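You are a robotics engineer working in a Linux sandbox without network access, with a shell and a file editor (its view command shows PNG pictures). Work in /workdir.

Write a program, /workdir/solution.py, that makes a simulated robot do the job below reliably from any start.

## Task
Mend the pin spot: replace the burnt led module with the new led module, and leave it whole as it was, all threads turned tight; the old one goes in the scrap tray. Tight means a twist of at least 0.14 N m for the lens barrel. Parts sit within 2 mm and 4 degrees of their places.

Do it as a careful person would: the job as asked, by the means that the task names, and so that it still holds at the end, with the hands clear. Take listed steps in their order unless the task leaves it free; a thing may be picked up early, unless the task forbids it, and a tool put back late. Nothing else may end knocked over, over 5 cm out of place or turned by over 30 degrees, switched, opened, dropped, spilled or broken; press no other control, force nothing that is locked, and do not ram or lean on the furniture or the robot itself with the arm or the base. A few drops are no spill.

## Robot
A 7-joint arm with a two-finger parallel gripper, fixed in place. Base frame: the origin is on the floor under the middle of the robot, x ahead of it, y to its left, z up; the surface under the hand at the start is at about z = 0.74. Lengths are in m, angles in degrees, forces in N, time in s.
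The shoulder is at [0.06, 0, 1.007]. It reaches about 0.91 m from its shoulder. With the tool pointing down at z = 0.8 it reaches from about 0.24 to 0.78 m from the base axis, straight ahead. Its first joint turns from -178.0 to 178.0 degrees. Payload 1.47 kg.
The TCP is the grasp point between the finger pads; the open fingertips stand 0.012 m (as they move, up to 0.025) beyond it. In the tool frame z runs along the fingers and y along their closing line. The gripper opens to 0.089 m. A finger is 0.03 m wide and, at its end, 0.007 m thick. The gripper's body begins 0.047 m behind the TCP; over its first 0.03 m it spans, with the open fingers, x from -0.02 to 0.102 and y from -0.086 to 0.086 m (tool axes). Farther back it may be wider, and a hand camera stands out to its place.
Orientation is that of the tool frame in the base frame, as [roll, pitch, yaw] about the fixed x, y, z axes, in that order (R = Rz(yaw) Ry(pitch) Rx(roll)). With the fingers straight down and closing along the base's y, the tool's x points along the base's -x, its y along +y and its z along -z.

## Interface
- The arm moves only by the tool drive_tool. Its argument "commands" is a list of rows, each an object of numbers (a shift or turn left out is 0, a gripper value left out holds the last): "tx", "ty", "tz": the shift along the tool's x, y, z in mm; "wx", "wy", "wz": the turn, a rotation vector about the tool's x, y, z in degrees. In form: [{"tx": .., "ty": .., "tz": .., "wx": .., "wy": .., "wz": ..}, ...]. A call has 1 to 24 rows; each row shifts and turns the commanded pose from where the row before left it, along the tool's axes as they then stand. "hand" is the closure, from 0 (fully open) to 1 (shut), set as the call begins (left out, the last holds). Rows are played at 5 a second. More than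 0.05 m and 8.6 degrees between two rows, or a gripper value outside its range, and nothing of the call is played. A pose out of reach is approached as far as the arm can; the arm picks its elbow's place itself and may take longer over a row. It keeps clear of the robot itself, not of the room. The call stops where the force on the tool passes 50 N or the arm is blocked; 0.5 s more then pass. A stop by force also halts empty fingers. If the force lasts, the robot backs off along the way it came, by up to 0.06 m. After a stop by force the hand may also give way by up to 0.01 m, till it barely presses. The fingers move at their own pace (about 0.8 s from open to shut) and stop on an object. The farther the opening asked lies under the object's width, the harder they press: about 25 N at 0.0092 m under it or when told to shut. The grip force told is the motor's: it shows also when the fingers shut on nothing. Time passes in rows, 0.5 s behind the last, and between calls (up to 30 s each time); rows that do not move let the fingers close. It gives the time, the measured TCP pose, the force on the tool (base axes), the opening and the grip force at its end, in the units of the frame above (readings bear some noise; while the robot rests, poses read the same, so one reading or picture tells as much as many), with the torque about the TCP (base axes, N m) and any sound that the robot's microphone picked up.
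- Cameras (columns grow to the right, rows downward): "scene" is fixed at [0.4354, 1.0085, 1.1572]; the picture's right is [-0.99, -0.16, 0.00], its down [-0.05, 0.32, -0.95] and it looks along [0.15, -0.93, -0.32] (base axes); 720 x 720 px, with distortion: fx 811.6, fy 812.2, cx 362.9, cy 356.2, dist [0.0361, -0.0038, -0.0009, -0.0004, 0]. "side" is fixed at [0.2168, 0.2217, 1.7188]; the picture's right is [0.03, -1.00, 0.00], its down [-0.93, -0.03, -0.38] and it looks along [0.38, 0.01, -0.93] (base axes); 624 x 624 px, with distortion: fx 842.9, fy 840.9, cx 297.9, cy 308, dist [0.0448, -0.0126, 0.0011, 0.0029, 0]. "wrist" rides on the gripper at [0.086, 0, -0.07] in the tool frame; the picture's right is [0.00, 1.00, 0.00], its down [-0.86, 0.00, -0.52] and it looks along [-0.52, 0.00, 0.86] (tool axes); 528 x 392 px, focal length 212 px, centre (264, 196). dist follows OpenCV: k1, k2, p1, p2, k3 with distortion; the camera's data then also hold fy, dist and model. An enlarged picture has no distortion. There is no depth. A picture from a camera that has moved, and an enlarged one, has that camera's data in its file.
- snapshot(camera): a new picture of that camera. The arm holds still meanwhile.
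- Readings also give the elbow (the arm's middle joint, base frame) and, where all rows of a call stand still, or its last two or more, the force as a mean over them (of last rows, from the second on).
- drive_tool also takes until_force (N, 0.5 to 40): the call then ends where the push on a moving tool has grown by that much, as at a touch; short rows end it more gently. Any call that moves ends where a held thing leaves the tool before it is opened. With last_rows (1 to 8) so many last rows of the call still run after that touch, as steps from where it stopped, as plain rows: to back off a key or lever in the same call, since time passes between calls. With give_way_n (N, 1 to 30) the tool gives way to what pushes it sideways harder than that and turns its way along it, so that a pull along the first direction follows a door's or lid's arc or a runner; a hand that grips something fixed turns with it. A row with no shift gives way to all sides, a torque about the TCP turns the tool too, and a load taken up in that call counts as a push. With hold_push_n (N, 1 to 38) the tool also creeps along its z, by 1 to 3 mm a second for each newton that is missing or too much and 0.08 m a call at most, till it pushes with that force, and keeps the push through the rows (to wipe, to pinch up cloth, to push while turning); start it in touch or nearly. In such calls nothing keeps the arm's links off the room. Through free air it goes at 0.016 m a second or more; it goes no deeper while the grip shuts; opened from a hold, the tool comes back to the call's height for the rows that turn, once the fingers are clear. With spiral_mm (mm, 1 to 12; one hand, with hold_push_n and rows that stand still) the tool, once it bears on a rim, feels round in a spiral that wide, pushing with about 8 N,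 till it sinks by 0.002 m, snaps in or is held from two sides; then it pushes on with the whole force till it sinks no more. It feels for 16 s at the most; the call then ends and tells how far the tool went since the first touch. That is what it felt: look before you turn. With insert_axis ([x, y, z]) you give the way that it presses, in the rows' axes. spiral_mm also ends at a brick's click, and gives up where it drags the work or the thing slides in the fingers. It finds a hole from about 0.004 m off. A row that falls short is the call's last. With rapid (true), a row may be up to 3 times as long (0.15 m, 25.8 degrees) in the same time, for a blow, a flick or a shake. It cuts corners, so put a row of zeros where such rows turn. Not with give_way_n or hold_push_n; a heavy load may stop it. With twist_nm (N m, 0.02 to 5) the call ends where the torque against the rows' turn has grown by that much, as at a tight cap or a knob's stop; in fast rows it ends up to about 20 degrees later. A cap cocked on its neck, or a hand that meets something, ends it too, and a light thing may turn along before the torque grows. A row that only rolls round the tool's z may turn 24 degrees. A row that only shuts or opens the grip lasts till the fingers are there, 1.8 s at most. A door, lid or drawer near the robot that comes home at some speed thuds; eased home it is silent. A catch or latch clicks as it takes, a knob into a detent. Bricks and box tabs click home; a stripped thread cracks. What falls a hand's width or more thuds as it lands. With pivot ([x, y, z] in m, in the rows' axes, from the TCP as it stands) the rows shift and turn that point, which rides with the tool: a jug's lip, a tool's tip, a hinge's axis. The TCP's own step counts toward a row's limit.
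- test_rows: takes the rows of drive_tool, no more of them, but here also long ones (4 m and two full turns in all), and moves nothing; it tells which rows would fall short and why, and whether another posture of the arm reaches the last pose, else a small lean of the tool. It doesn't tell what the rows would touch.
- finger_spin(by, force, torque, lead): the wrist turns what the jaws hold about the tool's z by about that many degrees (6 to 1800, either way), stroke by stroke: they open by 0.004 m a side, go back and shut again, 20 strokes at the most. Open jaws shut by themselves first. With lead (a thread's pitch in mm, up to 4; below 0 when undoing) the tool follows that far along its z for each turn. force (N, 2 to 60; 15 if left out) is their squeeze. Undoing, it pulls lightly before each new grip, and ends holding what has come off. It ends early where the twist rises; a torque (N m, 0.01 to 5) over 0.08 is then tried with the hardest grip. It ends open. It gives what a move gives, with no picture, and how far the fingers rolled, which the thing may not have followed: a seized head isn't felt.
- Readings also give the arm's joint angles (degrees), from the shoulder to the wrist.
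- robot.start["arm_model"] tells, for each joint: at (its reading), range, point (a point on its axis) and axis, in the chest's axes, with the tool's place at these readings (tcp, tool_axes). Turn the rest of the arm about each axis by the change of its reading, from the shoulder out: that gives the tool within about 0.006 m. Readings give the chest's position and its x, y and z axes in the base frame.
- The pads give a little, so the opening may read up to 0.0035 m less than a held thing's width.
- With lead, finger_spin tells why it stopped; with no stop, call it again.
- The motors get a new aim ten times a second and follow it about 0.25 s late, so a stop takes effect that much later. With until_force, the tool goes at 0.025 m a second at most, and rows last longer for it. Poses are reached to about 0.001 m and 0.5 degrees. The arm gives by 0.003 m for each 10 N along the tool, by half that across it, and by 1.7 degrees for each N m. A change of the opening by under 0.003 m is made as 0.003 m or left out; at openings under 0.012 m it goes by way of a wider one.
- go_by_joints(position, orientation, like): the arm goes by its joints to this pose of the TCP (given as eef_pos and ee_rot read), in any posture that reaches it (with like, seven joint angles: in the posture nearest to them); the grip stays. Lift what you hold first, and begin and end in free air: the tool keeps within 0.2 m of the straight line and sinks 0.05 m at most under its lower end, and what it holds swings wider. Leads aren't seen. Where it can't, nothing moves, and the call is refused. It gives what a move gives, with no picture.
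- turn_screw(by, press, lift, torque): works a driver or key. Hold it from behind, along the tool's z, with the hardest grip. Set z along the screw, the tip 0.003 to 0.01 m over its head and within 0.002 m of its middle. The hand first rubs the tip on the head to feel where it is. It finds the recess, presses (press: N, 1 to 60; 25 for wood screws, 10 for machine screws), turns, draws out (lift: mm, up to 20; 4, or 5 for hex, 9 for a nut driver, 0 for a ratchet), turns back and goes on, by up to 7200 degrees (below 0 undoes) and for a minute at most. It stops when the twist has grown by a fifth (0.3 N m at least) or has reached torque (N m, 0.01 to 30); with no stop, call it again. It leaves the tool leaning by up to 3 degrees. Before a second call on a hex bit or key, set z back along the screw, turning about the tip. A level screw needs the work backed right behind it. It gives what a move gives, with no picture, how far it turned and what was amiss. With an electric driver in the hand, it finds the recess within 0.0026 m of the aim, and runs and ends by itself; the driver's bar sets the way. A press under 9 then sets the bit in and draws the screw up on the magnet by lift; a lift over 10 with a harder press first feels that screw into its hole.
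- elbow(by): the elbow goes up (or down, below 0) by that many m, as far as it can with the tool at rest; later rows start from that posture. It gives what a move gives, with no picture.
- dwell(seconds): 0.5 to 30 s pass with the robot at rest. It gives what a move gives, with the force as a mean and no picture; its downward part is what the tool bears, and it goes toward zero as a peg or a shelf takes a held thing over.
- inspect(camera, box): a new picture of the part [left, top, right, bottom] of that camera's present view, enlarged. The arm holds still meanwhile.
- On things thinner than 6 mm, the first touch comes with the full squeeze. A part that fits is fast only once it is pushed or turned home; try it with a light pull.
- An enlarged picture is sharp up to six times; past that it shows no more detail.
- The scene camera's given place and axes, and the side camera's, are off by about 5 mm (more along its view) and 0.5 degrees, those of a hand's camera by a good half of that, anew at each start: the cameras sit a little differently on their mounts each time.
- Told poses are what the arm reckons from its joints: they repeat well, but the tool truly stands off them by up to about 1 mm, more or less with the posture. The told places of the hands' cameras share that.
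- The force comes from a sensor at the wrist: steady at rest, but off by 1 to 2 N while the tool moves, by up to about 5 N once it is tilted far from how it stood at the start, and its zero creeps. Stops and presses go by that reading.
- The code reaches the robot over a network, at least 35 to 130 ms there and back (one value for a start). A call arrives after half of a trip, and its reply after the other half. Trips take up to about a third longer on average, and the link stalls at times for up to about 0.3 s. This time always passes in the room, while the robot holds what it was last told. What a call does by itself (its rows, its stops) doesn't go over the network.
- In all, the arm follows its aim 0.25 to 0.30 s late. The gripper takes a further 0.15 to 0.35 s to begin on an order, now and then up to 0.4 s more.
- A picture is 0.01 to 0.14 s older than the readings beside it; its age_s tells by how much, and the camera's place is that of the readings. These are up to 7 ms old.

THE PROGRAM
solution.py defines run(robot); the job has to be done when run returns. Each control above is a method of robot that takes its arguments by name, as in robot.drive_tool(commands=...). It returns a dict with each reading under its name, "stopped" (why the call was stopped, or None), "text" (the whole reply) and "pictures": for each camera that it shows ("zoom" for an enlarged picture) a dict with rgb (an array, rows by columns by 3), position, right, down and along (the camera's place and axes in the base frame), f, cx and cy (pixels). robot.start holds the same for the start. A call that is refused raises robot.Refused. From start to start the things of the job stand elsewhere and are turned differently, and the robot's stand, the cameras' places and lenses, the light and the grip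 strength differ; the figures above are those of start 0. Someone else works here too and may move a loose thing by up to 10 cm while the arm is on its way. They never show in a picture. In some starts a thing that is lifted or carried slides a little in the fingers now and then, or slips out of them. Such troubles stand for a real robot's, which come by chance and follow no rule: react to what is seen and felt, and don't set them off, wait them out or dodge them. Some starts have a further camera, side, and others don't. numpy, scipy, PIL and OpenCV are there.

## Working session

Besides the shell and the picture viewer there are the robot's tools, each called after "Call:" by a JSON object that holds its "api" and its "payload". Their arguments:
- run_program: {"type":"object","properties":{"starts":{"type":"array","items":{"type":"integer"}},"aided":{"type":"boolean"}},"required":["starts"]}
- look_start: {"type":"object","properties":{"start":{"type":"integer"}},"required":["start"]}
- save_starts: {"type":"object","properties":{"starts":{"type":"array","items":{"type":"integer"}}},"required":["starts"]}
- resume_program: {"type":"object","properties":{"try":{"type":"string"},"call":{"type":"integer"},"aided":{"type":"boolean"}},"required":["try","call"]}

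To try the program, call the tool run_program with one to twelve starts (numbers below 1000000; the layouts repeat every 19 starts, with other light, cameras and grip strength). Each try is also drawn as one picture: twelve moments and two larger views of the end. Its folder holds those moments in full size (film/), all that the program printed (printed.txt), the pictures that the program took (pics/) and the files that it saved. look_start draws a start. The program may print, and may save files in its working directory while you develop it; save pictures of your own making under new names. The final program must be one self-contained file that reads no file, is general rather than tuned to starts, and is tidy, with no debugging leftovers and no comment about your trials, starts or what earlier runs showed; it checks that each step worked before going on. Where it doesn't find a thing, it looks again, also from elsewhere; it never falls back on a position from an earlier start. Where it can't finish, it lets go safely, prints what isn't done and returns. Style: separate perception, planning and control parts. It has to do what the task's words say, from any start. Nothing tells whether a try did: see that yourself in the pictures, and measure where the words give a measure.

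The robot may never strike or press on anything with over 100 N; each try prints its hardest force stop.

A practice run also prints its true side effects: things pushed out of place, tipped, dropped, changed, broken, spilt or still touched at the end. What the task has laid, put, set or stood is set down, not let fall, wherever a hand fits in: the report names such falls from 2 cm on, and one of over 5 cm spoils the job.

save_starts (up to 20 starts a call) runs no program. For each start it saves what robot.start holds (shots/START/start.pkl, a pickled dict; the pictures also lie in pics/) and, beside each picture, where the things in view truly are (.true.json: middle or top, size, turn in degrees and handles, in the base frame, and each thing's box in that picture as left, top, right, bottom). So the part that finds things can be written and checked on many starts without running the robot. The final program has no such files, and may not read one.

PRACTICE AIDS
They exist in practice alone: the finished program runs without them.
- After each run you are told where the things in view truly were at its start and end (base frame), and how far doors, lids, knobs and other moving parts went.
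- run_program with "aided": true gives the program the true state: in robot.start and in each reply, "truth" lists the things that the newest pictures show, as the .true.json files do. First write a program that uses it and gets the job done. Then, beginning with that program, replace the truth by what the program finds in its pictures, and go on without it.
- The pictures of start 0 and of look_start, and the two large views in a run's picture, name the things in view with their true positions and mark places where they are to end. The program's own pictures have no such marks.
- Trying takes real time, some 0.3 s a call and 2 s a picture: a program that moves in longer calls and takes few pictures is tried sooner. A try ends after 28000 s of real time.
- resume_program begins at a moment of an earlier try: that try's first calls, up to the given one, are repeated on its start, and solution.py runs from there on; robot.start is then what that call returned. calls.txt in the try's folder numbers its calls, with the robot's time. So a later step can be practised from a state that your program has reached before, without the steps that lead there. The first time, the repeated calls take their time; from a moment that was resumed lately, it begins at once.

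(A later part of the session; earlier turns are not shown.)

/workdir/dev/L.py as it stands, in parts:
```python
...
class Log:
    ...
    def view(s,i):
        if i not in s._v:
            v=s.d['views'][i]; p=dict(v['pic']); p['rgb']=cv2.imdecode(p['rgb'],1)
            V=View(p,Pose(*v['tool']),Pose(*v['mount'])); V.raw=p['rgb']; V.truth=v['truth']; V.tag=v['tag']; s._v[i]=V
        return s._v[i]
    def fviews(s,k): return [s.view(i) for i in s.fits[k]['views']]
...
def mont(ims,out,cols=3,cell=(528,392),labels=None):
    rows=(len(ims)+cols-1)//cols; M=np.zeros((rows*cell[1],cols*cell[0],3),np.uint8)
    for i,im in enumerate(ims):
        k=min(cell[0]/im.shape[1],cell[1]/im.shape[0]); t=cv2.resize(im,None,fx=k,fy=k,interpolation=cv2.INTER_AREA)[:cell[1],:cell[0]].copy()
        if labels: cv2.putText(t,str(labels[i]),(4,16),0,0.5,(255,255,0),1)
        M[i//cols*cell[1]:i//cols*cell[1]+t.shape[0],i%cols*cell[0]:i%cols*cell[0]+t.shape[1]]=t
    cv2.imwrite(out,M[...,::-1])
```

```bash
cd /workdir; f() { sed -n "$2,$3p" runs/019_start$1/trace.txt | grep -v "^[0-9]* follow_route<travel<\(survey\|look_at\)" | grep -v "^[0-9]* recover" | cut -c1-${4:-200}; }; echo 25; f 25 272 310; echo; echo 30; f 30 153 185; echo 28;  f 28 251 300
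```

```text
25
INJECT drop mounted lens row 9 of 13
230 follow_route<travel<approach 9  409.5 [0.6502, 0.2545, 0.8838] [-179.9, -0.1, 134.3] F [-0.4, 0.8, -0.2] Tz -0.03 w 0.0439 23.9   J [26.9, 38.6, -5.2, 76.2, 3.6, 65.5, -113.0]
      TRUE mounted lens [0.649, 0.255, 0.864] foot 0.854 yaw -89.0 tilt 1
231 follow_route<travel<approach 4 {'hand': 0.44} 411.5 [0.6779, 0.2101, 0.876] [-179.9, 0.0, 133.2] F [-0.1, 0.9, 0.3] Tz -0.02 w 0.0496 0.0   J [24.1, 41.5, -7.9, 72.8, 5.7, 66.1, -117.4]
      TRUE reflector cup [0.639, 0.25, 0.817] foot 0.804 yaw -93.0 tilt 0
      TRUE mounted lens [0.76, 0.148, 0.751] foot 0.739 yaw -76.0 tilt 3
232 follow_route<travel<approach 4  413.0 [0.6779, 0.2101, 0.876] [-179.9, 0.0, 133.2] F [-0.2, 1.0, 0.2] Tz -0.02 w 0.0496 0.1   J [24.0, 41.5, -7.9, 72.8, 5.7, 66.1, -117.4]
PRINT Trying again: the part slipped out of the fingers.
   MAP 10 lamp [0.6397 0.2498 0.74  ] tray [ 0.635 -0.02   0.74 ] parts ['lens', 'burnt', 'new', 'reflector'] strays [[1.08, 0.695], [0.673, -0.395], [0.27, -0.458], [0.755, 0.151], [0.775, 0.016]]
   FIT 31 examine<search<locate LENS_SHAPE q 0.54 [0.6394 0.2504 0.836 ] tilt 178.7 off [-0.2  0.6 12. ] rel [  0.4  -0.8 108.5]
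   FIT 32 examine<search<locate LENS_SHAPE q 0.24 [ 0.6438 -0.4409  0.7827] tilt 109.1 off [-29.3 -45.7  42.7] rel [ 0.1 61.8 77.2]
   FIT 33 examine<search<locate LENS_SHAPE q 0.24 [ 0.2552 -0.4266  0.7787] tilt 58.7 off [-14.7  31.9  38.7] rel [-33.6   4.5  81.2]
255 travel<look_at<examine 0  470.6 [0.4497, 0.0001, 1.1102] [-179.9, 0.1, 160.1] F [-0.2, 1.0, 0.1] Tz -0.03 w 0.0887 0.1   J [6.6, -16.7, -5.4, 110.5, -1.6, 86.1, -158.5]
   FIT 34 examine<search<locate LENS_SHAPE q 0.26 [0.6834 0.2403 0.7665] tilt 74.1 off [ 6.  30.2 26.5] rel [ 25.9 -15.6  93.9]

30
INJECT drop burnt led module row 1 of 14
129 follow_route<travel<approach 1  210.4 [0.5897, 0.1993, 0.8438] [-179.7, 0.0, 130.9] F [-0.3, 0.3, -0.5] Tz 0.0 w 0.0361 27.6   J [12.9, 26.4, 8.8, 102.9, -5.1, 51.3, -106.8]
      TRUE burnt led module [0.589, 0.2, 0.821] foot 0.814 yaw -90.0 tilt 0
130 follow_route<travel<approach 4 {'hand': 0.53} 212.3 [0.6104, 0.0892, 0.8201] [-179.7, 0.1, 133.7] F [-0.2, 0.2, 0.0] Tz 0.0 w 0.0416 0.0   J [2.9, 27.1, 7.1, 106.2, -4.7, 47.2, -121.2]
      TRUE burnt led module [0.63, -0.015, 0.758] foot 0.734 yaw 110.0 tilt 90
      TRUE scrap tray [0.61, -0.091, 0.752] foot 0.74 yaw -103.0 tilt 0
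131 follow_route<travel<approach 4  213.8 [0.6104, 0.0893, 0.8202] [-179.7, 0.1, 133.7] F [-0.1, 0.2, -0.1] Tz 0.0 w 0.0416 0.1   J [2.9, 27.1, 7.1, 106.2, -4.7, 47.2, -121.2]
PRINT Trying again: the part slipped out of the fingers.
   MAP 5 lamp [0.5897 0.2    0.7398] tray [ 0.61   -0.095   0.7398] parts ['new', 'lens', 'mounted', 'reflector'] strays [[0.63, -0.02], [0.689, -0.413], [0.313, -0.512], [0.163, -0.313]]
   FIT 17 examine<search<locate MODULE_SHAPE q 0.80 [ 0.6234 -0.0173  0.7579] tilt 90.3 off [-6.7  2.3 18.1] rel [ -5.6  -4.9 101.7]
PRINT Trying again: there is no room to grasp the burnt led module.
   MAP 6 lamp [0.5897 0.2    0.7398] tray [ 0.61   -0.095   0.7398] parts ['new', 'lens', 'mounted', 'reflector', 'burnt'] strays [[0.692, -0.419], [0.163, -0.315], [0.308, -0.511]]
   FIT 18 examine<search<locate MODULE_SHAPE q 0.81 [ 0.6232 -0.0173  0.7579] tilt 90.3 off [-6.8 -2.4 18.1] rel [ -6.5  -1.2 101.4]
PRINT Trying again: there is no room to grasp the burnt led module.
28
INJECT drop reflector cup row 1 of 3
213 follow_route<travel<insert 1  377.2 [0.6103, 0.2299, 0.8514] [180.0, 0.4, 135.4] F [0.3, 0.2, -0.1] Tz 0.0 w 0.0429 21.7   J [13.1, 31.3, 11.8, 94.2, -7.9, 55.1, -107.7]
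      TRUE reflector cup [0.61, 0.231, 0.837] foot 0.823 yaw -91.0 tilt 1
214 follow_route<travel<insert 2 {'hand': 0.44} 378.8 [0.5905, 0.249, 0.8438] [-179.9, 0.5, 135.4] F [0.2, -0.1, -0.2] Tz 0.0 w 0.0499 0.1   J [14.9, 30.2, 12.3, 97.6, -8.3, 53.1, -104.8]
      TRUE reflector cup [0.654, 0.188, 0.759] foot 0.737 yaw -92.0 tilt 161
215 follow_route<travel<insert 4  380.4 [0.5905, 0.249, 0.8439] [-179.9, 0.5, 135.4] F [0.3, -0.2, -0.2] Tz 0.0 w 0.0499 0.1   J [14.9, 30.2, 12.3, 97.6, -8.3, 53.1, -104.8]
PRINT Trying again: the part slipped out of the fingers.
   MAP 9 lamp [0.5898 0.2499 0.7398] tray [ 0.61   -0.02    0.7398] parts ['lens', 'mounted', 'burnt', 'new'] strays [[0.656, -0.384], [0.163, -0.307], [0.272, -0.463], [0.661, 0.181]]
   FIT 28 examine<search<locate CUP_SHAPE q 0.31 [0.5936 0.256  0.8196] tilt 174.9 off [ 3.8  6.1 15.8] rel [  6.9  -0.4 104.3]
   FIT 29 examine<search<locate CUP_SHAPE q 0.14 [ 0.6383 -0.4636  0.7676] tilt 115.3 off [-17.7 -79.6  27.8] rel [-4.2 85.8 91.5]
   FIT 30 examine<search<locate CUP_SHAPE q 0.22 [ 0.1791 -0.2512  0.7679] tilt 73.9 off [16.3 55.9 28.1] rel [-24.  -52.6  91.7]
   FIT 31 examine<search<locate CUP_SHAPE q 0.26 [0.5917 0.2438 0.7731] tilt 85.7 off [ 1.9 -5.7 33.3] rel [-4.1  3.  86.9]
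257 travel<survey<search 0  480.3 [0.4505, -0.0, 1.1099] [179.8, 0.0, 160.1] F [0.2, -0.5, -0.2] Tz 0.0 w 0.0889 0.0   J [7.5, -16.6, -6.3, 110.4, -1.6, 86.0, -158.5]
   MAP 10 lamp [0.5898 0.2499 0.7398] tray [ 0.615  -0.015   0.7398] parts ['lens', 'mounted', 'burnt', 'new'] strays [[0.695, 0.789], [0.661, 0.183], [0.979, 0.123], [0.166, 0.501], [0.689, 0.135]]
   FIT 32 examine<search<locate CUP_SHAPE q 0.30 [0.6321 0.2884 0.8238] tilt 65.9 off [42.3 38.5 20. ] rel [ 56.3  12.7 100.1]
   FIT 33 examine<search<locate CUP_SHAPE q 0.94 [0.6574 0.1851 0.7706] tilt 161.1 off [-3.5  2.  30.8] rel [ 4.2  0.6 88.4]
```

```bash
cd /workdir; f() { sed -n "$2,$3p" runs/019_start$1/trace.txt | grep -v "^[0-9]* recover" | cut -c1-${4:-330}; }; echo 29; f 29 295 335 | grep -v "travel<survey"; echo; echo 32; grep -n "stopped in\|reach\|lean" runs/019_start32/trace.txt | tail -12 | cut -c1-400
```

```text
29
INJECT drop mounted lens row 7 of 14
241 follow_route<travel<approach 7  428.2 [0.6092, 0.2197, 0.8607] [180.0, -0.4, 138.1] F [0.0, 0.7, -0.6] Tz 0.0 w 0.0441 28.2   J [18.5, 29.5, 3.8, 94.8, -1.9, 56.0, -115.2]
      TRUE mounted lens [0.609, 0.219, 0.841] foot 0.83 yaw -88.0 tilt 1
242 follow_route<travel<approach 4 {'hand': 0.44} 429.7 [0.6239, 0.1391, 0.8861] [179.8, -0.3, 136.3] F [0.0, 0.6, 0.0] Tz 0.0 w 0.0496 0.1   J [11.7, 25.5, 2.3, 96.6, -0.8, 57.9, -122.1]
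      TRUE mounted lens [0.621, 0.206, 0.76] foot 0.75 yaw -81.0 tilt 0
243 follow_route<travel<approach 4  431.1 [0.624, 0.139, 0.886] [179.9, -0.2, 136.3] F [0.0, 0.3, -0.2] Tz 0.0 w 0.0496 0.1   J [11.8, 25.5, 2.3, 96.5, -0.9, 58.0, -122.0]
PRINT Trying again: the part slipped out of the fingers.
   MAP 10 lamp [0.5899 0.1505 0.7398] tray [ 0.575  -0.04    0.7398] parts ['lens', 'burnt', 'new', 'reflector'] strays [[0.689, -0.417], [0.16, -0.317], [0.338, -0.563], [0.751, 0.224]]
251 follow_route<travel<look_at 5 {'hand': 0.0} 444.8 [0.5893, 0.1501, 0.9426] [-179.9, 0.2, 165.9] F [0.2, 0.3, 0.0] Tz 0.0 w 0.0888 0.1   J [13.4, 16.3, 2.9, 100.3, -1.1, 63.3, -149.3]
253 follow_route<travel<look_at 24 {'hand': 0.0} 450.5 [0.5895, 0.1499, 0.9427] [-179.9, 0.2, 55.2] F [0.2, 0.3, -0.1] Tz 0.0 w 0.0888 0.1   J [22.7, 16.7, -7.8, 99.8, 2.5, 63.8, -41.1]
254 follow_route<travel<look_at 3 {'hand': 0.0} 451.7 [0.5901, 0.1508, 0.9429] [-179.9, 0.2, 46.1] F [0.2, 0.2, 0.2] Tz 0.0 w 0.0888 0.1   J [23.5, 16.9, -8.7, 99.6, 2.8, 63.9, -32.1]
   FIT 32 examine<search<locate LENS_SHAPE q 0.52 [0.589  0.1509 0.8142] tilt 1.6 off [-0.9  0.4 -9.6] rel [ -0.3  -0.6 128.7]
256 follow_route<travel<look_at 19 {'hand': 0.0} 458.2 [0.6376, -0.385, 0.86] [-179.9, -0.1, 116.2] F [0.2, 0.4, 0.0] Tz 0.0 w 0.0888 0.0   J [-29.6, 54.5, -8.2, 53.2, 7.0, 72.9, -152.6]
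258 follow_route<travel<look_at 24 {'hand': 0.0} 463.9 [0.6381, -0.3853, 0.8602] [179.9, 0.0, -3.7] F [0.0, 0.2, 0.0] Tz -0.01 w 0.0888 0.0   J [-20.8, 56.9, -26.9, 52.6, 23.0, 74.7, -39.0]
259 follow_route<travel<look_at 1 {'hand': 0.0} 464.7 [0.6382, -0.3845, 0.8599] [179.9, 0.0, -3.5] F [0.0, 0.4, -0.1] Tz 0.0 w 0.0888 0.0   J [-20.8, 56.9, -26.8, 52.7, 23.0, 74.7, -39.1]
   FIT 33 examine<search<locate LENS_SHAPE q 0.00 [ 0.7664 -0.4476  0.7552] tilt 87.2 off [ 77.7 -30.5  15.4] rel [131.8  55.  104.8]
261 follow_route<travel<look_at 18 {'hand': 0.0} 470.6 [0.16, -0.3158, 0.8589] [179.7, 0.2, 77.4] F [0.1, 0.5, -0.1] Tz 0.0 w 0.0888 0.0   J [-27.9, -23.9, -45.8, 153.3, -23.6, 46.0, -131.9]
263 follow_route<travel<look_at 24 {'hand': 0.0} 476.2 [0.1607, -0.3162, 0.8596] [180.0, 0.0, -42.7] F [-0.2, 0.2, -0.3] Tz -0.01 w 0.0888 0.0   J [-47.5, -18.7, -25.6, 153.5, -11.5, 44.1, -20.8]
264 follow_route<travel<look_at 1 {'hand': 0.0} 477.1 [0.1608, -0.3162, 0.8596] [180.0, 0.0, -42.6] F [0.1, 0.4, -0.2] Tz 0.0 w 0.0888 0.1   J [-47.4, -18.7, -25.6, 153.5, -11.5, 44.1, -20.9]
   FIT 34 examine<search<locate LENS_SHAPE q 0.26 [ 0.182  -0.262   0.7535] tilt 75.4 off [21.5 54.7 13.7] rel [-21.1 -54.2 106.1]
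266 follow_route<travel<look_at 24 {'hand': 0.0} 484.2 [0.4131, -0.0677, 0.8595] [-179.8, 0.3, 70.3] F [0.3, 0.7, -0.6] Tz 0.0 w 0.0888 0.1   J [-0.6, -11.3, -10.2, 148.3, -3.3, 43.2, -78.4]
267 follow_route<travel<look_at 21 {'hand': 0.0} 489.0 [0.6239, 0.1397, 0.8587] [-179.7, -0.2, 163.8] F [0.0, 0.5, 0.1] Tz 0.0 w 0.0888 0.1   J [9.2, 27.8, 5.6, 97.8, -3.4, 54.8, -147.7]
269 follow_route<travel<look_at 24 {'hand': 0.0} 494.7 [0.6241, 0.1395, 0.8592] [-179.8, -0.1, 43.9] F [0.1, 0.4, 0.1] Tz 0.0 w 0.0888 0.0   J [24.2, 28.0, -12.2, 98.1, 7.3, 54.7, -34.8]
270 follow_route<travel<look_at 1 {'hand': 0.0} 495.6 [0.6241, 0.1396, 0.8592] [-179.8, -0.1, 44.0] F [0.2, 0.5, 0.2] Tz 0.0 w 0.0888 0.2   J [24.2, 28.0, -12.2, 98.1, 7.3, 54.7, -34.8]
   FIT 35 examine<search<locate LENS_SHAPE q 0.32 [0.6386 0.1484 0.7689] tilt 73.9 off [14.4  9.4 29.1] rel [16.4  4.  90.4]
   MAP 11 lamp [0.5899 0.1505 0.7398] tray [ 0.58   -0.035   0.7398] parts ['lens', 'burnt', 'new', 'reflector'] strays [[0.698, 0.793], [0.166, 0.508], [0.733, -0.183]]

32
374:308 follow_route<travel<survey 24  539.0 [0.4976, 0.224, 0.869] [-180.0, 12.4, 55.4] F [0.1, 0.6, -0.1] Tz 0.0 w 0.0432 27.9  ['out of reach, approached as far as the arm can: row 4 (row 4: joint 6, 7 at its end (1 is at the shoulder); short by 0.015 m and 5.0 degrees)'] J [3.8, 67.6, 68.1, 62.7, 121.1, -94.8, -175.4]
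377:309 recover<put_together 6 {'until_force': 8} 540.5 [0.4948, 0.2234, 0.8831] [179.6, 12.1, 55.3] F [0.3, 0.7, -0.3] Tz 0.0 w 0.0432 28.1  ['out of reach, approached as far as the arm can: row 4 (row 4: joint 6, 7 at its end (1 is at the shoulder); short by 0.006 m and 0.0 degrees)'] J [3.2, 65.9, 68.7, 63.9, 121.8, -95.3, -174.7]
379:310 follow_route<travel<survey 23  541.3 [0.4924, 0.2181, 0.8876] [179.5, 11.5, 57.4] F [0.3, 0.6, -0.2] Tz 0.0 w 0.0432 28.6  ['out of reach, approached as far as the arm can: row 1 (row 1: joint 6, 7 at its end (1 is at the shoulder); short by 0.008 m and 3.0 degrees)'] J [0.9, 64.3, 69.6, 67.7, 122.0, -94.2, -175.6]
382:311 recover<put_together 6 {'until_force': 8} 542.6 [0.4903, 0.218, 0.8972] [179.5, 11.5, 57.4] F [0.2, 0.6, -0.2] Tz 0.0 w 0.0432 28.0  ['out of reach, approached as far as the arm can: row 3 (row 3: joint 6, 7 at its end (1 is at the shoulder); short by 0.006 m and 0.0 degrees)'] J [0.8, 63.5, 70.1, 67.6, 122.6, -95.0, -175.6]
384:312 follow_route<travel<survey 23  543.4 [0.4881, 0.2126, 0.9009] [179.0, 10.5, 59.3] F [0.3, 0.6, -0.4] Tz -0.01 w 0.0432 28.1  ['out of reach, approached as far as the arm can: row 1 (row 1: joint 6, 7 at its end (1 is at the shoulder); short by 0.007 m and 3.0 degrees)'] J [-2.3, 63.1, 73.4, 72.1, 120.6, -94.6, -175.3]
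387:313 recover<put_together 6 {'until_force': 8} 544.7 [0.4861, 0.2127, 0.9099] [179.0, 10.6, 59.3] F [0.1, 0.5, -0.2] Tz 0.0 w 0.0432 28.0  ['out of reach, approached as far as the arm can: row 3 (row 3: joint 6, 7 at its end (1 is at the shoulder); short by 0.006 m and 0.0 degrees)'] J [-2.4, 62.4, 73.8, 72.0, 121.2, -95.3, -175.2]
389:314 follow_route<travel<survey 23  545.5 [0.4845, 0.2097, 0.9119] [178.7, 9.8, 60.0] F [0.2, 0.6, -0.3] Tz 0.0 w 0.0432 27.8  ['out of reach, approached as far as the arm can: row 1 (row 1: joint 6, 7 at its end (1 is at the shoulder); short by 0.01 m and 4.0 degrees)'] J [-4.0, 61.4, 74.5, 74.5, 121.4, -94.2, -175.2]
392:315 recover<put_together 6 {'until_force': 8} 546.8 [0.4827, 0.2098, 0.9208] [178.7, 9.8, 60.0] F [0.2, 0.8, -0.3] Tz 0.0 w 0.0432 28.5  ['out of reach, approached as far as the arm can: row 3 (row 3: joint 6, 7 at its end (1 is at the shoulder); short by 0.006 m and 0.0 degrees)'] J [-4.0, 60.7, 74.9, 74.3, 121.9, -95.0, -175.1]
394:316 follow_route<travel<survey 21  547.6 [0.4815, 0.2068, 0.9225] [178.2, 9.6, 60.9] F [0.0, 0.5, -0.4] Tz 0.0 w 0.0432 28.0  ['out of reach, approached as far as the arm can: row 1 (row 1: joint 6, 7 at its end (1 is at the shoulder); short by 0.011 m and 4.0 degrees)'] J [-5.1, 59.9, 75.4, 76.1, 121.8, -94.4, -175.5]
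397:317 follow_route<travel<set_down 7  548.9 [0.4772, 0.2094, 0.867] [179.0, 16.6, 59.0] F [0.5, 0.9, -0.2] Tz 0.0 w 0.0432 28.3  ['out of reach, approached as far as the arm can: row 3 (row 3: joint 6, 7 at its end (1 is at the shoulder); short by 0.01 m and 2.0 degrees)'] J [2.1, 64.6, 65.8, 71.0, 122.9, -94.5, -175.2]
401:319 withdraw 24 {'until_force': 3} 559.8 [0.4791, 0.2093, 0.7751] [179.0, 16.6, 59.0] F [0.2, 1.1, 0.5] Tz 0.01 w 0.0432 28.0 stopped in row 24: the force on the tool changed by as much as was ask  J [2.9, 71.9, 61.5, 72.8, 118.3, -86.6, -173.1]
406:322 follow_route<travel<withdraw 17  566.9 [0.4537, 0.0283, 1.073] [179.4, 1.9, 33.3] F [0.2, 0.8, -0.2] Tz 0.0 w 0.0579 0.1  ['out of reach, approached as far as the arm can: row 15 (row 15: joint 6, 7 at its end (1 is at the shoulder); short by 0.024 m and 2.0 degrees)'] J [-45.4, 37.0, 86.4, 83.9, 142.6, -94.6, -175.2]
```

```bash
cd /workdir; grep -n "stopped in\|reach\|lean\|blocked" runs/019_start29/trace.txt | grep -v "changed by as much\|torque grew" | head -5 | cut -c1-400; n=$(grep -n "arm was stopped" runs/019_start29/trace.txt | head -1 | cut -d: -f1); sed -n "$((n-8)),$((n))p" runs/019_start29/trace.txt | cut -c1-260;  echo; sed -n "350,374p" runs/019_start32/trace.txt | cut -c1-230; echo; sed -n "300,322p" runs/019_start28/trace.txt | cut -c1-200
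cd dev; cat > _f.py <<'E'
from L import *
ims=[];lab=[]
for run,name in (('019_start25','LENS'),('019_start30','MODULE'),('019_start28','CUP')):
    l=Log(run); k=[k for k,f in enumerate(l.fits) if f['tag'].startswith('examine') and f['q']>.62 and f['shape'].startswith(name)][-1]
    ims+=[v.raw for v in l.fviews(k)]; lab+=[run,run]
    m=l.d['maps'][-2]; ims.append(l.view(m['views'][-1]).raw); lab.append('overview')
l=Log('019_start29'); m=l.d['maps'][10]; ims+=[l.view(i).raw for i in m['views']]; lab+=['29','29']
c=np.unpackbits(m['clutter'])[:400*560].reshape(400,560); ims.append(np.dstack([c[::-1,::-1]*255]*3).astype(np.uint8)); lab.append('clutter')
mont(ims,'/tmp/m.png',labels=lab)
E
python _f.py
```

```text
347:302 follow_route<travel<look_at 24 {'hand': 0.0} 569.2 [0.7314, -0.1831, 0.9564] [179.7, 0.0, 84.9] F [0.2, 0.5, 0.0] Tz 0.01 w 0.0888 0.0  ['out of reach, approached as far as the arm can: row 5 (row 5: the arm is stretched; short by 0.01 m and 5.0 degrees)'] J [-11.0, 62.7, -20.5, 23.2, 18.3, 95.0, -103.9]
350:304 recover<put_together 6 {'until_force': 8} 571.1 [0.7294, -0.1826, 0.9615] [179.8, 0.0, 84.9] F [0.2, 0.4, 0.1] Tz 0.0 w 0.0888 0.1  ['out of reach, approached as far as the arm can: row 2 (row 2: the arm is stretched; short by 0.005 m and 0.0 degrees)'] J [-10.7, 61.7, -20.8, 24.2, 18.3, 95.2, -104.1]
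393:360 follow_route<travel<look_at 24 {'hand': 0.0} 710.2 [0.732, -0.1805, 0.9557] [179.7, 0.1, 87.9] F [0.0, 0.3, 0.5] Tz 0.0 w 0.0888 0.1  ['out of reach, approached as far as the arm can: row 4 (row 4: the arm is stretched; short by 0.007 m and 2.0 degrees)'] J [-8.4, 64.2, -34.3, 22.5, 30.8, 96.4, -108.9]
396:362 recover<put_together 6 {'until_force': 8} 712.1 [0.7302, -0.1798, 0.961] [179.7, 0.1, 87.9] F [0.1, 0.5, 0.0] Tz 0.01 w 0.0888 0.1  ['out of reach, approached as far as the arm can: row 2 (row 2: the arm is stretched; short by 0.005 m and 0.0 degrees)'] J [-9.2, 64.4, -33.2, 20.7, 29.9, 97.6, -108.4]
433:411 follow_route<travel<look_at 24 {'hand': 0.0} 831.3 [0.731, -0.1798, 0.9611] [179.6, 0.1, 84.6] F [0.1, 0.9, 0.1] Tz 0.0 w 0.0888 0.0  ['out of reach, approached as far as the arm can: row 4 (row 4: the arm is stretched; short by 0.014 m and 5.0 degrees)'] J [-10.2, 63.7, -26.0, 21.0, 23.4, 96.7, -104.0]
293 follow_route<travel<look_at 24 {'hand': 0.0} 547.2 [0.3224, 0.3763, 0.8902] [-180.0, 0.1, 161.1] F [0.0, 0.5, 0.0] Tz 0.01 w 0.0888 0.0   J [45.6, 3.5, 9.7, 126.3, -0.8, 50.2, -105.4]
294 follow_route<travel<look_at 15 {'hand': 0.0} 550.9 [0.1661, 0.5092, 0.8603] [-179.8, 0.0, -132.0] F [0.0, 0.7, 0.2] Tz 0.01 w 0.0888 0.1   J [58.2, 17.9, 21.4, 114.0, -8.7, 49.7, -143.6]
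296 follow_route<travel<look_at 24 {'hand': 0.0} 556.5 [0.1668, 0.5084, 0.8602] [-180.0, 0.1, 108.1] F [0.0, 0.5, 0.2] Tz 0.0 w 0.0888 0.0   J [70.2, 16.8, 8.5, 114.3, -3.2, 49.2, -27.7]
297 follow_route<travel<look_at 1 {'hand': 0.0} 557.4 [0.1669, 0.5085, 0.8605] [180.0, 0.0, 108.2] F [0.0, 0.5, 0.1] Tz 0.0 w 0.0888 0.1   J [70.1, 16.8, 8.5, 114.2, -3.3, 49.2, -27.8]
   FIT 37 examine<search<locate LENS_SHAPE q 0.37 [0.153  0.538  0.7735] tilt 73.5 off [-13.1  29.8  33.7] rel [32.4 -4.  87. ]
299 follow_route<travel<look_at 24 {'hand': 0.0} 564.9 [0.6193, -0.0443, 0.8593] [-179.8, -0.2, 97.5] F [0.0, 0.7, 0.4] Tz 0.0 w 0.0888 0.1   J [18.7, 26.5, -26.7, 103.0, 14.6, 54.1, -111.7]
300 follow_route<travel<look_at 8 {'hand': 0.0} 567.4 [0.7321, -0.1832, 0.8776] [-180.0, -0.2, 94.6] F [0.0, 0.6, 0.5] Tz 0.01 w 0.0888 0.0   J [-4.8, 57.0, -23.7, 48.5, 20.4, 77.8, -117.4]
302 follow_route<travel<look_at 24 {'hand': 0.0} 569.2 [0.7314, -0.1831, 0.9564] [179.7, 0.0, 84.9] F [0.2, 0.5, 0.0] Tz 0.01 w 0.0888 0.0  ['out of reach, approached as far as the arm can: row 5 (row 5: the arm is stretched; short by 0.01 m and 5.0 degrees)']
PRINT Trying again: the arm was stopped on its way.

290 follow_route<travel<set_down 3  498.4 [0.5328, 0.2811, 0.7827] [180.0, 28.5, 42.0] F [0.3, 0.6, -0.4] Tz 0.02 w 0.0435 27.9   J [45.3, 54.5, -20.6, 67.8, 10.4, 88.1, -16.2]
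      TRUE mounted lens [0.52, 0.27, 0.77] foot 0.743 yaw 131.0 tilt 90
291 set_down<park<insert 9 {'until_force': 3} 500.4 [0.5326, 0.2818, 0.7749] [180.0, 28.5, 42.0] F [0.3, 0.8, 0.6] Tz 0.04 w 0.0435 27.4 stopped in row 7: the force on the tool changed by as much as was aske  J [46.1, 55.5, -21.9,
      TRUE mounted lens [0.52, 0.271, 0.762] foot 0.735 yaw 131.0 tilt 90
292 release<set_down<park 1 {'hand': 0.38} 501.6 [0.5326, 0.2818, 0.7748] [180.0, 28.5, 42.0] F [0.2, 0.7, -0.1] Tz 0.03 w 0.0552 0.0   J [46.1, 55.5, -21.9, 67.9, 11.6, 87.5, -16.8]
293 release<set_down<park 5  503.3 [0.5325, 0.2813, 0.8199] [180.0, 28.5, 42.0] F [0.1, 0.7, -0.3] Tz 0.04 w 0.0552 0.1   J [46.0, 51.8, -22.2, 66.6, 10.4, 92.2, -16.7]
294 follow_route<travel<look_at 24 {'hand': 0.0} 508.8 [0.522, 0.2725, 0.8526] [179.8, 4.9, 155.4] F [0.0, 0.9, -0.6] Tz -0.02 w 0.0888 0.1   J [36.8, 18.6, -5.3, 113.8, -3.3, 44.9, -121.3]
295 follow_route<travel<look_at 6 {'hand': 0.0} 510.6 [0.5201, 0.2702, 0.86] [179.9, -0.1, -179.8] F [0.1, 0.7, -0.2] Tz 0.0 w 0.0888 0.1   J [30.2, 19.0, 0.2, 110.8, 0.1, 50.2, -149.9]
297 follow_route<travel<look_at 24 {'hand': 0.0} 516.2 [0.5198, 0.2698, 0.8598] [-180.0, -0.3, 60.1] F [0.1, 0.7, -0.4] Tz 0.0 w 0.0888 0.0   J [47.7, 19.8, -18.9, 111.2, 8.5, 50.1, -35.6]
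298 follow_route<travel<look_at 1 {'hand': 0.0} 517.1 [0.5197, 0.2698, 0.8598] [180.0, -0.3, 60.3] F [0.1, 0.5, -0.3] Tz -0.01 w 0.0888 0.1   J [47.7, 19.8, -18.8, 111.2, 8.4, 50.1, -35.8]
   FIT 36 examine<search<locate LENS_SHAPE q 0.84 [0.5275 0.2772 0.7623] tilt 89.8 off [ 7.5  6.7 22.1] rel [ 9.7  3.1 97.5]
300 follow_route<travel<pick 5 {'hand': 0.33} 520.9 [0.5046, 0.2568, 0.8167] [-179.8, -0.2, 41.0] F [0.1, 0.6, -0.2] Tz 0.0 w 0.06 0.1   J [49.6, 21.2, -20.6, 117.6, 11.2, 42.8, -18.9]
301 follow_route<travel<pick 15 {'hand': 0.33} 524.7 [0.505, 0.2571, 0.8136] [-179.8, -61.9, 40.6] F [0.2, 0.6, 0.9] Tz -0.05 w 0.06 0.2   J [33.4, 14.4, -6.9, 141.9, 159.0, 39.7, -168.6]
302 pick<put_together 10 {'until_force': 5} 527.4 [0.5048, 0.2569, 0.7674] [-179.8, -61.9, 40.6] F [0.2, 0.7, 0.8] Tz -0.06 w 0.06 0.0   J [33.2, 23.0, -7.2, 140.8, 160.9, 47.0, -170.9]
303 pick<put_together 1 {'hand': 0.73} 528.8 [0.5036, 0.2569, 0.7676] [-179.7, -61.9, 40.6] F [0.1, 0.6, 0.9] Tz -0.06 w 0.0432 27.4   J [33.3, 22.9, -7.2, 141.0, 160.9, 47.1, -170.9]
304 pick<put_together 4 {'until_force': 6} 530.3 [0.5034, 0.2567, 0.7788] [-179.8, -61.9, 40.6] F [0.1, 0.5, 0.5] Tz -0.06 w 0.0432 27.9   J [33.4, 20.7, -7.2, 141.4, 160.5, 45.4, -170.4]
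      TRUE mounted lens [0.52, 0.271, 0.773] foot 0.747 yaw 131.0 tilt 90
305 follow_route<travel<set_down 15  534.1 [0.5038, 0.2572, 0.8288] [-180.0, 0.2, 40.8] F [0.1, 0.5, -0.4] Tz 0.0 w 0.0432 28.1   J [0.1, 62.2, 63.5, 75.2, 124.9, -75.0, -157.0]
      TRUE mounted lens [0.507, 0.261, 0.807] foot 0.786 yaw 120.0 tilt 28
306 follow_route<travel<set_down 7  535.5 [0.5054, 0.2574, 0.8043] [-180.0, 14.4, 40.3] F [0.1, 0.7, -0.2] Tz 0.01 w 0.0432 27.5  ['out of reach, approached as far as the arm can: row 4 (row 4: joint 6, 7 at its end (1 is at the s
      TRUE mounted lens [0.505, 0.257, 0.782] foot 0.766 yaw 119.0 tilt 14
PRINT Trying again: the arm was stopped on its way.
307 recover<put_together 6 {'until_force': 8} 537.6 [0.5037, 0.2562, 0.8342] [179.9, 14.3, 40.3] F [0.1, 0.5, -0.4] Tz 0.0 w 0.0432 27.3   J [20.5, 74.5, 48.3, 34.7, 134.7, -95.9, -174.4]
      TRUE mounted lens [0.503, 0.256, 0.812] foot 0.796 yaw 119.0 tilt 14
308 follow_route<travel<survey 24  539.0 [0.4976, 0.224, 0.869] [-180.0, 12.4, 55.4] F [0.1, 0.6, -0.1] Tz 0.0 w 0.0432 27.9  ['out of reach, approached as far as the arm can: row 4 (row 4: joint 6, 7 at its end (1 is at the shoul

270 follow_route<travel<look_at 21 {'hand': 0.0} 511.0 [0.1657, 0.4999, 0.8581] [-179.6, 0.2, -131.9] F [0.1, -0.6, -0.2] Tz 0.0 w 0.0889 0.0   J [50.9, 17.4, 28.9, 116.2, -11.6, 49.0, -141.7]
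272 follow_route<travel<look_at 24 {'hand': 0.0} 516.8 [0.1662, 0.5004, 0.8578] [-179.7, 0.0, 117.0] F [-0.1, -0.3, -0.2] Tz 0.0 w 0.0889 0.0   J [62.6, 16.2, 16.3, 116.1, -5.7, 48.7, -35.0]
273 follow_route<travel<look_at 3 {'hand': 0.0} 518.1 [0.166, 0.4999, 0.8578] [-179.7, 0.0, 107.9] F [-0.3, -0.3, -0.1] Tz 0.0 w 0.0889 0.1   J [63.5, 16.0, 15.3, 116.3, -5.2, 48.6, -26.2]
   FIT 34 examine<search<locate CUP_SHAPE q 0.27 [0.1361 0.5365 0.7585] tilt 71.0 off [-29.7  35.9  18.7] rel [ 44.  -16.7  99.4]
275 follow_route<travel<look_at 23 {'hand': 0.0} 525.6 [0.6875, 0.1325, 0.8873] [-180.0, 0.0, 171.8] F [-0.3, -0.4, -0.2] Tz 0.0 w 0.0889 0.0   J [13.0, 38.0, -1.5, 76.5, 1.0, 65.5, -160.4]
277 follow_route<travel<look_at 24 {'hand': 0.0} 531.4 [0.6878, 0.1333, 0.9748] [179.9, 0.3, 56.9] F [-0.5, -0.4, 0.0] Tz 0.01 w 0.0889 0.0   J [24.5, 37.5, -20.2, 64.9, 12.0, 79.6, -50.8]
278 follow_route<travel<look_at 24 {'hand': 0.0} 536.9 [0.6877, 0.1334, 0.9334] [-180.0, 0.0, -63.1] F [-0.1, -0.5, -0.1] Tz 0.0 w 0.0889 0.0   J [36.7, 42.2, -39.3, 70.7, 26.0, 75.8, 61.7]
279 follow_route<travel<look_at 9 {'hand': 0.0} 539.4 [0.6874, 0.1327, 0.8593] [179.8, 0.0, -98.0] F [0.0, -0.4, 0.0] Tz 0.0 w 0.0889 0.1   J [41.0, 48.4, -44.2, 76.7, 34.2, 68.5, 92.0]
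   FIT 35 examine<search<locate CUP_SHAPE q 0.92 [0.6574 0.1851 0.7703] tilt 161.4 off [-31.2  50.2  30.5] rel [-47.8  36.7  89.2]
281 follow_route<travel<pick 24 {'hand': 0.33} 547.7 [0.6736, 0.1559, 0.9796] [176.5, 1.5, 14.0] F [-0.2, -0.4, -0.1] Tz 0.0 w 0.0601 0.0   J [32.4, 38.0, -27.7, 65.0, 13.1, 81.8, -6.3]
282 follow_route<travel<pick 24 {'hand': 0.33} 553.2 [0.6582, 0.179, 0.8684] [172.5, 3.0, 131.1] F [-0.3, -0.1, -0.3] Tz 0.0 w 0.0601 0.0   J [22.8, 29.7, -7.4, 95.6, 5.5, 47.0, -118.2]
283 follow_route<travel<pick 8 {'hand': 0.33} 555.5 [0.653, 0.1855, 0.8201] [171.5, 3.5, 165.1] F [-0.1, -0.2, -0.1] Tz 0.01 w 0.0601 0.0   J [13.1, 33.6, 3.4, 97.7, 5.5, 41.6, -153.5]
284 pick<put_together 11 {'until_force': 5} 558.4 [0.6529, 0.1855, 0.7677] [171.5, 3.5, 165.5] F [-0.4, -0.4, 0.1] Tz 0.0 w 0.0601 0.0   J [12.5, 39.1, 4.1, 98.2, 5.2, 35.6, -154.3]
285 pick<put_together 1 {'hand': 0.73} 559.9 [0.6538, 0.1871, 0.771] [171.2, 3.6, 165.6] F [-0.3, 1.3, 3.9] Tz 0.01 w 0.0425 21.9   J [12.3, 38.9, 4.4, 98.2, 5.4, 35.6, -154.5]
      TRUE reflector cup [0.655, 0.189, 0.759] foot 0.737 yaw -90.0 tilt 161
286 pick<put_together 4 {'until_force': 6} 561.4 [0.6528, 0.1859, 0.7808] [171.5, 3.5, 165.5] F [-0.3, -0.4, -0.4] Tz 0.0 w 0.0425 22.1   J [12.4, 37.7, 4.2, 98.2, 5.0, 37.0, -154.0]
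      TRUE reflector cup [0.654, 0.188, 0.769] foot 0.747 yaw -90.0 tilt 161
PRINT Trying again: there is no room to set the reflector cup down.
287 recover<put_together 6 {'until_force': 8} 565.2 [0.6537, 0.1863, 0.8102] [171.5, 3.5, 165.5] F [-0.3, -0.5, -0.4] Tz 0.0 w 0.0425 22.0   J [13.5, 34.7, 2.9, 97.6, 6.0, 40.5, -154.3]
      TRUE reflector cup [0.654, 0.188, 0.799] foot 0.776 yaw -90.0 tilt 161
288 follow_route<travel<survey 21  570.2 [0.4496, -0.0003, 1.1098] [-180.0, 0.0, 160.0] F [-0.3, -0.2, -0.4] Tz 0.0 w 0.0425 21.6   J [4.1, -16.7, -3.4, 110.5, -1.0, 86.1, -159.1]
      TRUE reflector cup [0.45, 0.0, 1.099] foot 1.075 yaw -97.0 tilt 155
290 follow_route<travel<survey 10  573.1 [0.5699, 0.2405, 1.0897] [-179.8, 0.2, 175.3] F [0.0, -0.5, -0.5] Tz 0.0 w 0.0425 21.8   J [17.8, 18.8, 9.9, 72.9, -3.4, 88.5, -148.0]
```

View /tmp/m.png

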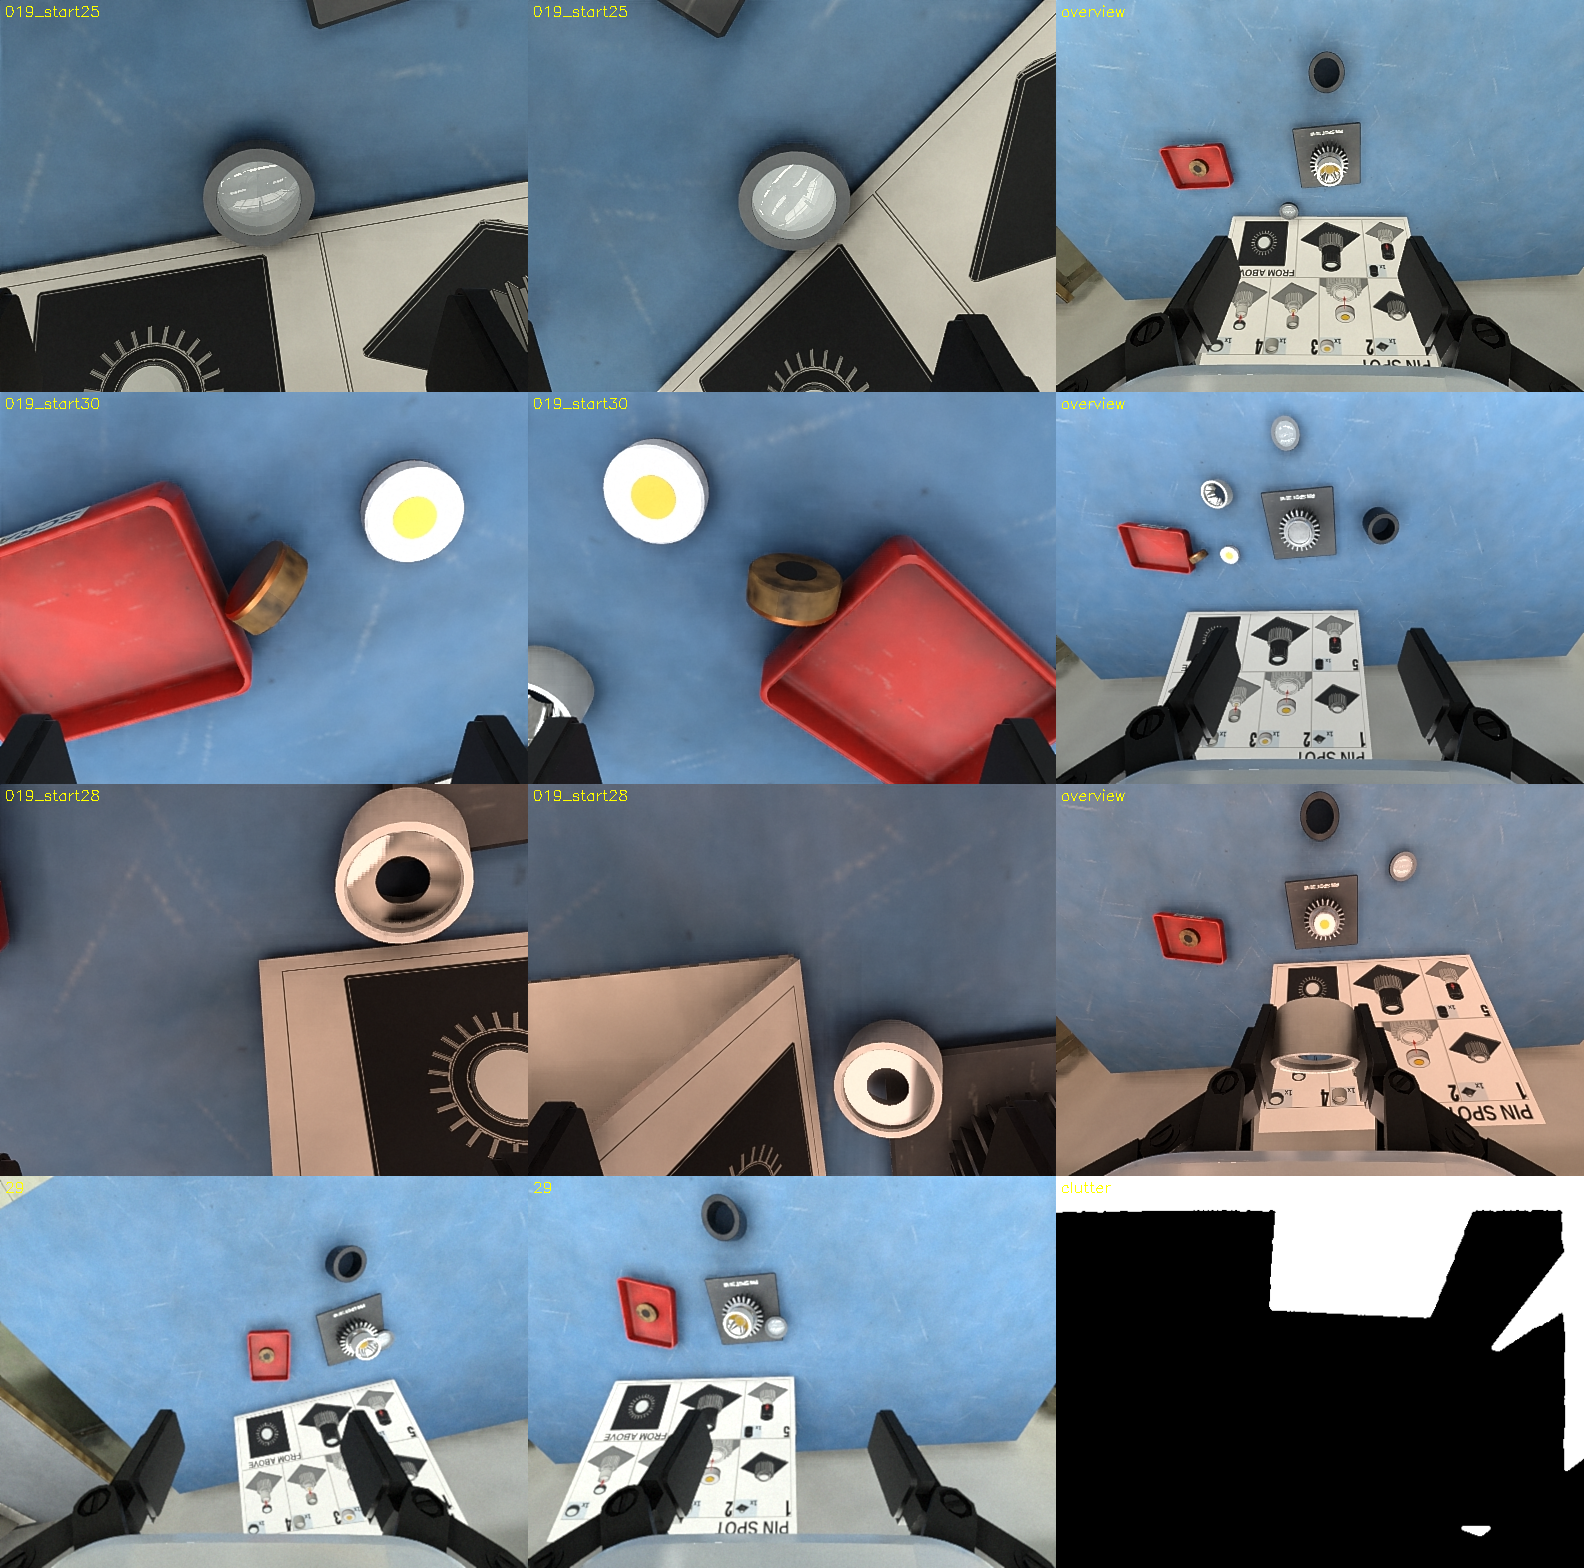

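Call:
{"api": "save_starts", "payload": {"starts": [28,100,101,102,103,104,105,106,107,108,109,110,111,112,113,114,115,116,117,118]}}

```text
shots/28: start.pkl, pics/000_scene.true.json, pics/000_wrist.true.json, pics/000_side.true.json
shots/100: start.pkl, pics/000_scene.true.json, pics/000_wrist.true.json, pics/000_side.true.json
shots/101: start.pkl, pics/000_scene.true.json, pics/000_wrist.true.json, pics/000_side.true.json
shots/102: start.pkl, pics/000_scene.true.json, pics/000_wrist.true.json, pics/000_side.true.json
shots/103: start.pkl, pics/000_scene.true.json, pics/000_wrist.true.json, pics/000_side.true.json
shots/104: start.pkl, pics/000_scene.true.json, pics/000_wrist.true.json, pics/000_side.true.json
shots/105: start.pkl, pics/000_scene.true.json, pics/000_wrist.true.json, pics/000_side.true.json
shots/106: start.pkl, pics/000_scene.true.json, pics/000_wrist.true.json, pics/000_side.true.json
shots/107: start.pkl, pics/000_scene.true.json, pics/000_wrist.true.json, pics/000_side.true.json
shots/108: start.pkl, pics/000_scene.true.json, pics/000_wrist.true.json, pics/000_side.true.json
shots/109: start.pkl, pics/000_scene.true.json, pics/000_wrist.true.json, pics/000_side.true.json
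shots/110: start.pkl, pics/000_scene.true.json, pics/000_wrist.true.json, pics/000_side.true.json
shots/111: start.pkl, pics/000_scene.true.json, pics/000_wrist.true.json, pics/000_side.true.json
shots/112: start.pkl, pics/000_scene.true.json, pics/000_wrist.true.json, pics/000_side.true.json
shots/113: start.pkl, pics/000_scene.true.json, pics/000_wrist.true.json, pics/000_side.true.json
shots/114: start.pkl, pics/000_scene.true.json, pics/000_wrist.true.json, pics/000_side.true.json
shots/115: start.pkl, pics/000_scene.true.json, pics/000_wrist.true.json, pics/000_side.true.json
shots/116: start.pkl, pics/000_scene.true.json, pics/000_wrist.true.json, pics/000_side.true.json
shots/117: start.pkl, pics/000_scene.true.json, pics/000_wrist.true.json, pics/000_side.true.json
shots/118: start.pkl, pics/000_scene.true.json, pics/000_wrist.true.json, pics/000_side.true.json
```

Call:
{"api": "save_starts", "payload": {"starts": [119,120,121,122,123,124,125,126,127,128,129,130,131,132,133,134,135,136,137,138]}}

```text
shots/119: start.pkl, pics/000_scene.true.json, pics/000_wrist.true.json, pics/000_side.true.json
shots/120: start.pkl, pics/000_scene.true.json, pics/000_wrist.true.json, pics/000_side.true.json
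shots/121: start.pkl, pics/000_scene.true.json, pics/000_wrist.true.json, pics/000_side.true.json
shots/122: start.pkl, pics/000_scene.true.json, pics/000_wrist.true.json, pics/000_side.true.json
shots/123: start.pkl, pics/000_scene.true.json, pics/000_wrist.true.json, pics/000_side.true.json
shots/124: start.pkl, pics/000_scene.true.json, pics/000_wrist.true.json, pics/000_side.true.json
shots/125: start.pkl, pics/000_scene.true.json, pics/000_wrist.true.json, pics/000_side.true.json
shots/126: start.pkl, pics/000_scene.true.json, pics/000_wrist.true.json, pics/000_side.true.json
shots/127: start.pkl, pics/000_scene.true.json, pics/000_wrist.true.json, pics/000_side.true.json
shots/128: start.pkl, pics/000_scene.true.json, pics/000_wrist.true.json, pics/000_side.true.json
shots/129: start.pkl, pics/000_scene.true.json, pics/000_wrist.true.json, pics/000_side.true.json
shots/130: start.pkl, pics/000_scene.true.json, pics/000_wrist.true.json, pics/000_side.true.json
shots/131: start.pkl, pics/000_scene.true.json, pics/000_wrist.true.json, pics/000_side.true.json
shots/132: start.pkl, pics/000_scene.true.json, pics/000_wrist.true.json, pics/000_side.true.json
shots/133: start.pkl, pics/000_scene.true.json, pics/000_wrist.true.json, pics/000_side.true.json
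shots/134: start.pkl, pics/000_scene.true.json, pics/000_wrist.true.json, pics/000_side.true.json
shots/135: start.pkl, pics/000_scene.true.json, pics/000_wrist.true.json, pics/000_side.true.json
shots/136: start.pkl, pics/000_scene.true.json, pics/000_wrist.true.json, pics/000_side.true.json
shots/137: start.pkl, pics/000_scene.true.json, pics/000_wrist.true.json, pics/000_side.true.json
shots/138: start.pkl, pics/000_scene.true.json, pics/000_wrist.true.json, pics/000_side.true.json
```

Call:
{"api": "save_starts", "payload": {"starts": [139,140,141,142,143,144,145,146,147,148,149,150,151,152,153,154,155,156,157,158]}}

```text
shots/139: start.pkl, pics/000_scene.true.json, pics/000_wrist.true.json, pics/000_side.true.json
shots/140: start.pkl, pics/000_scene.true.json, pics/000_wrist.true.json, pics/000_side.true.json
shots/141: start.pkl, pics/000_scene.true.json, pics/000_wrist.true.json, pics/000_side.true.json
shots/142: start.pkl, pics/000_scene.true.json, pics/000_wrist.true.json, pics/000_side.true.json
shots/143: start.pkl, pics/000_scene.true.json, pics/000_wrist.true.json, pics/000_side.true.json
shots/144: start.pkl, pics/000_scene.true.json, pics/000_wrist.true.json, pics/000_side.true.json
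shots/145: start.pkl, pics/000_scene.true.json, pics/000_wrist.true.json, pics/000_side.true.json
shots/146: start.pkl, pics/000_scene.true.json, pics/000_wrist.true.json, pics/000_side.true.json
shots/147: start.pkl, pics/000_scene.true.json, pics/000_wrist.true.json, pics/000_side.true.json
shots/148: start.pkl, pics/000_scene.true.json, pics/000_wrist.true.json, pics/000_side.true.json
shots/149: start.pkl, pics/000_scene.true.json, pics/000_wrist.true.json, pics/000_side.true.json
shots/150: start.pkl, pics/000_scene.true.json, pics/000_wrist.true.json, pics/000_side.true.json
shots/151: start.pkl, pics/000_scene.true.json, pics/000_wrist.true.json, pics/000_side.true.json
shots/152: start.pkl, pics/000_scene.true.json, pics/000_wrist.true.json, pics/000_side.true.json
shots/153: start.pkl, pics/000_scene.true.json, pics/000_wrist.true.json, pics/000_side.true.json
shots/154: start.pkl, pics/000_scene.true.json, pics/000_wrist.true.json, pics/000_side.true.json
shots/155: start.pkl, pics/000_scene.true.json, pics/000_wrist.true.json, pics/000_side.true.json
shots/156: start.pkl, pics/000_scene.true.json, pics/000_wrist.true.json, pics/000_side.true.json
shots/157: start.pkl, pics/000_scene.true.json, pics/000_wrist.true.json, pics/000_side.true.json
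shots/158: start.pkl, pics/000_scene.true.json, pics/000_wrist.true.json, pics/000_side.true.json
```

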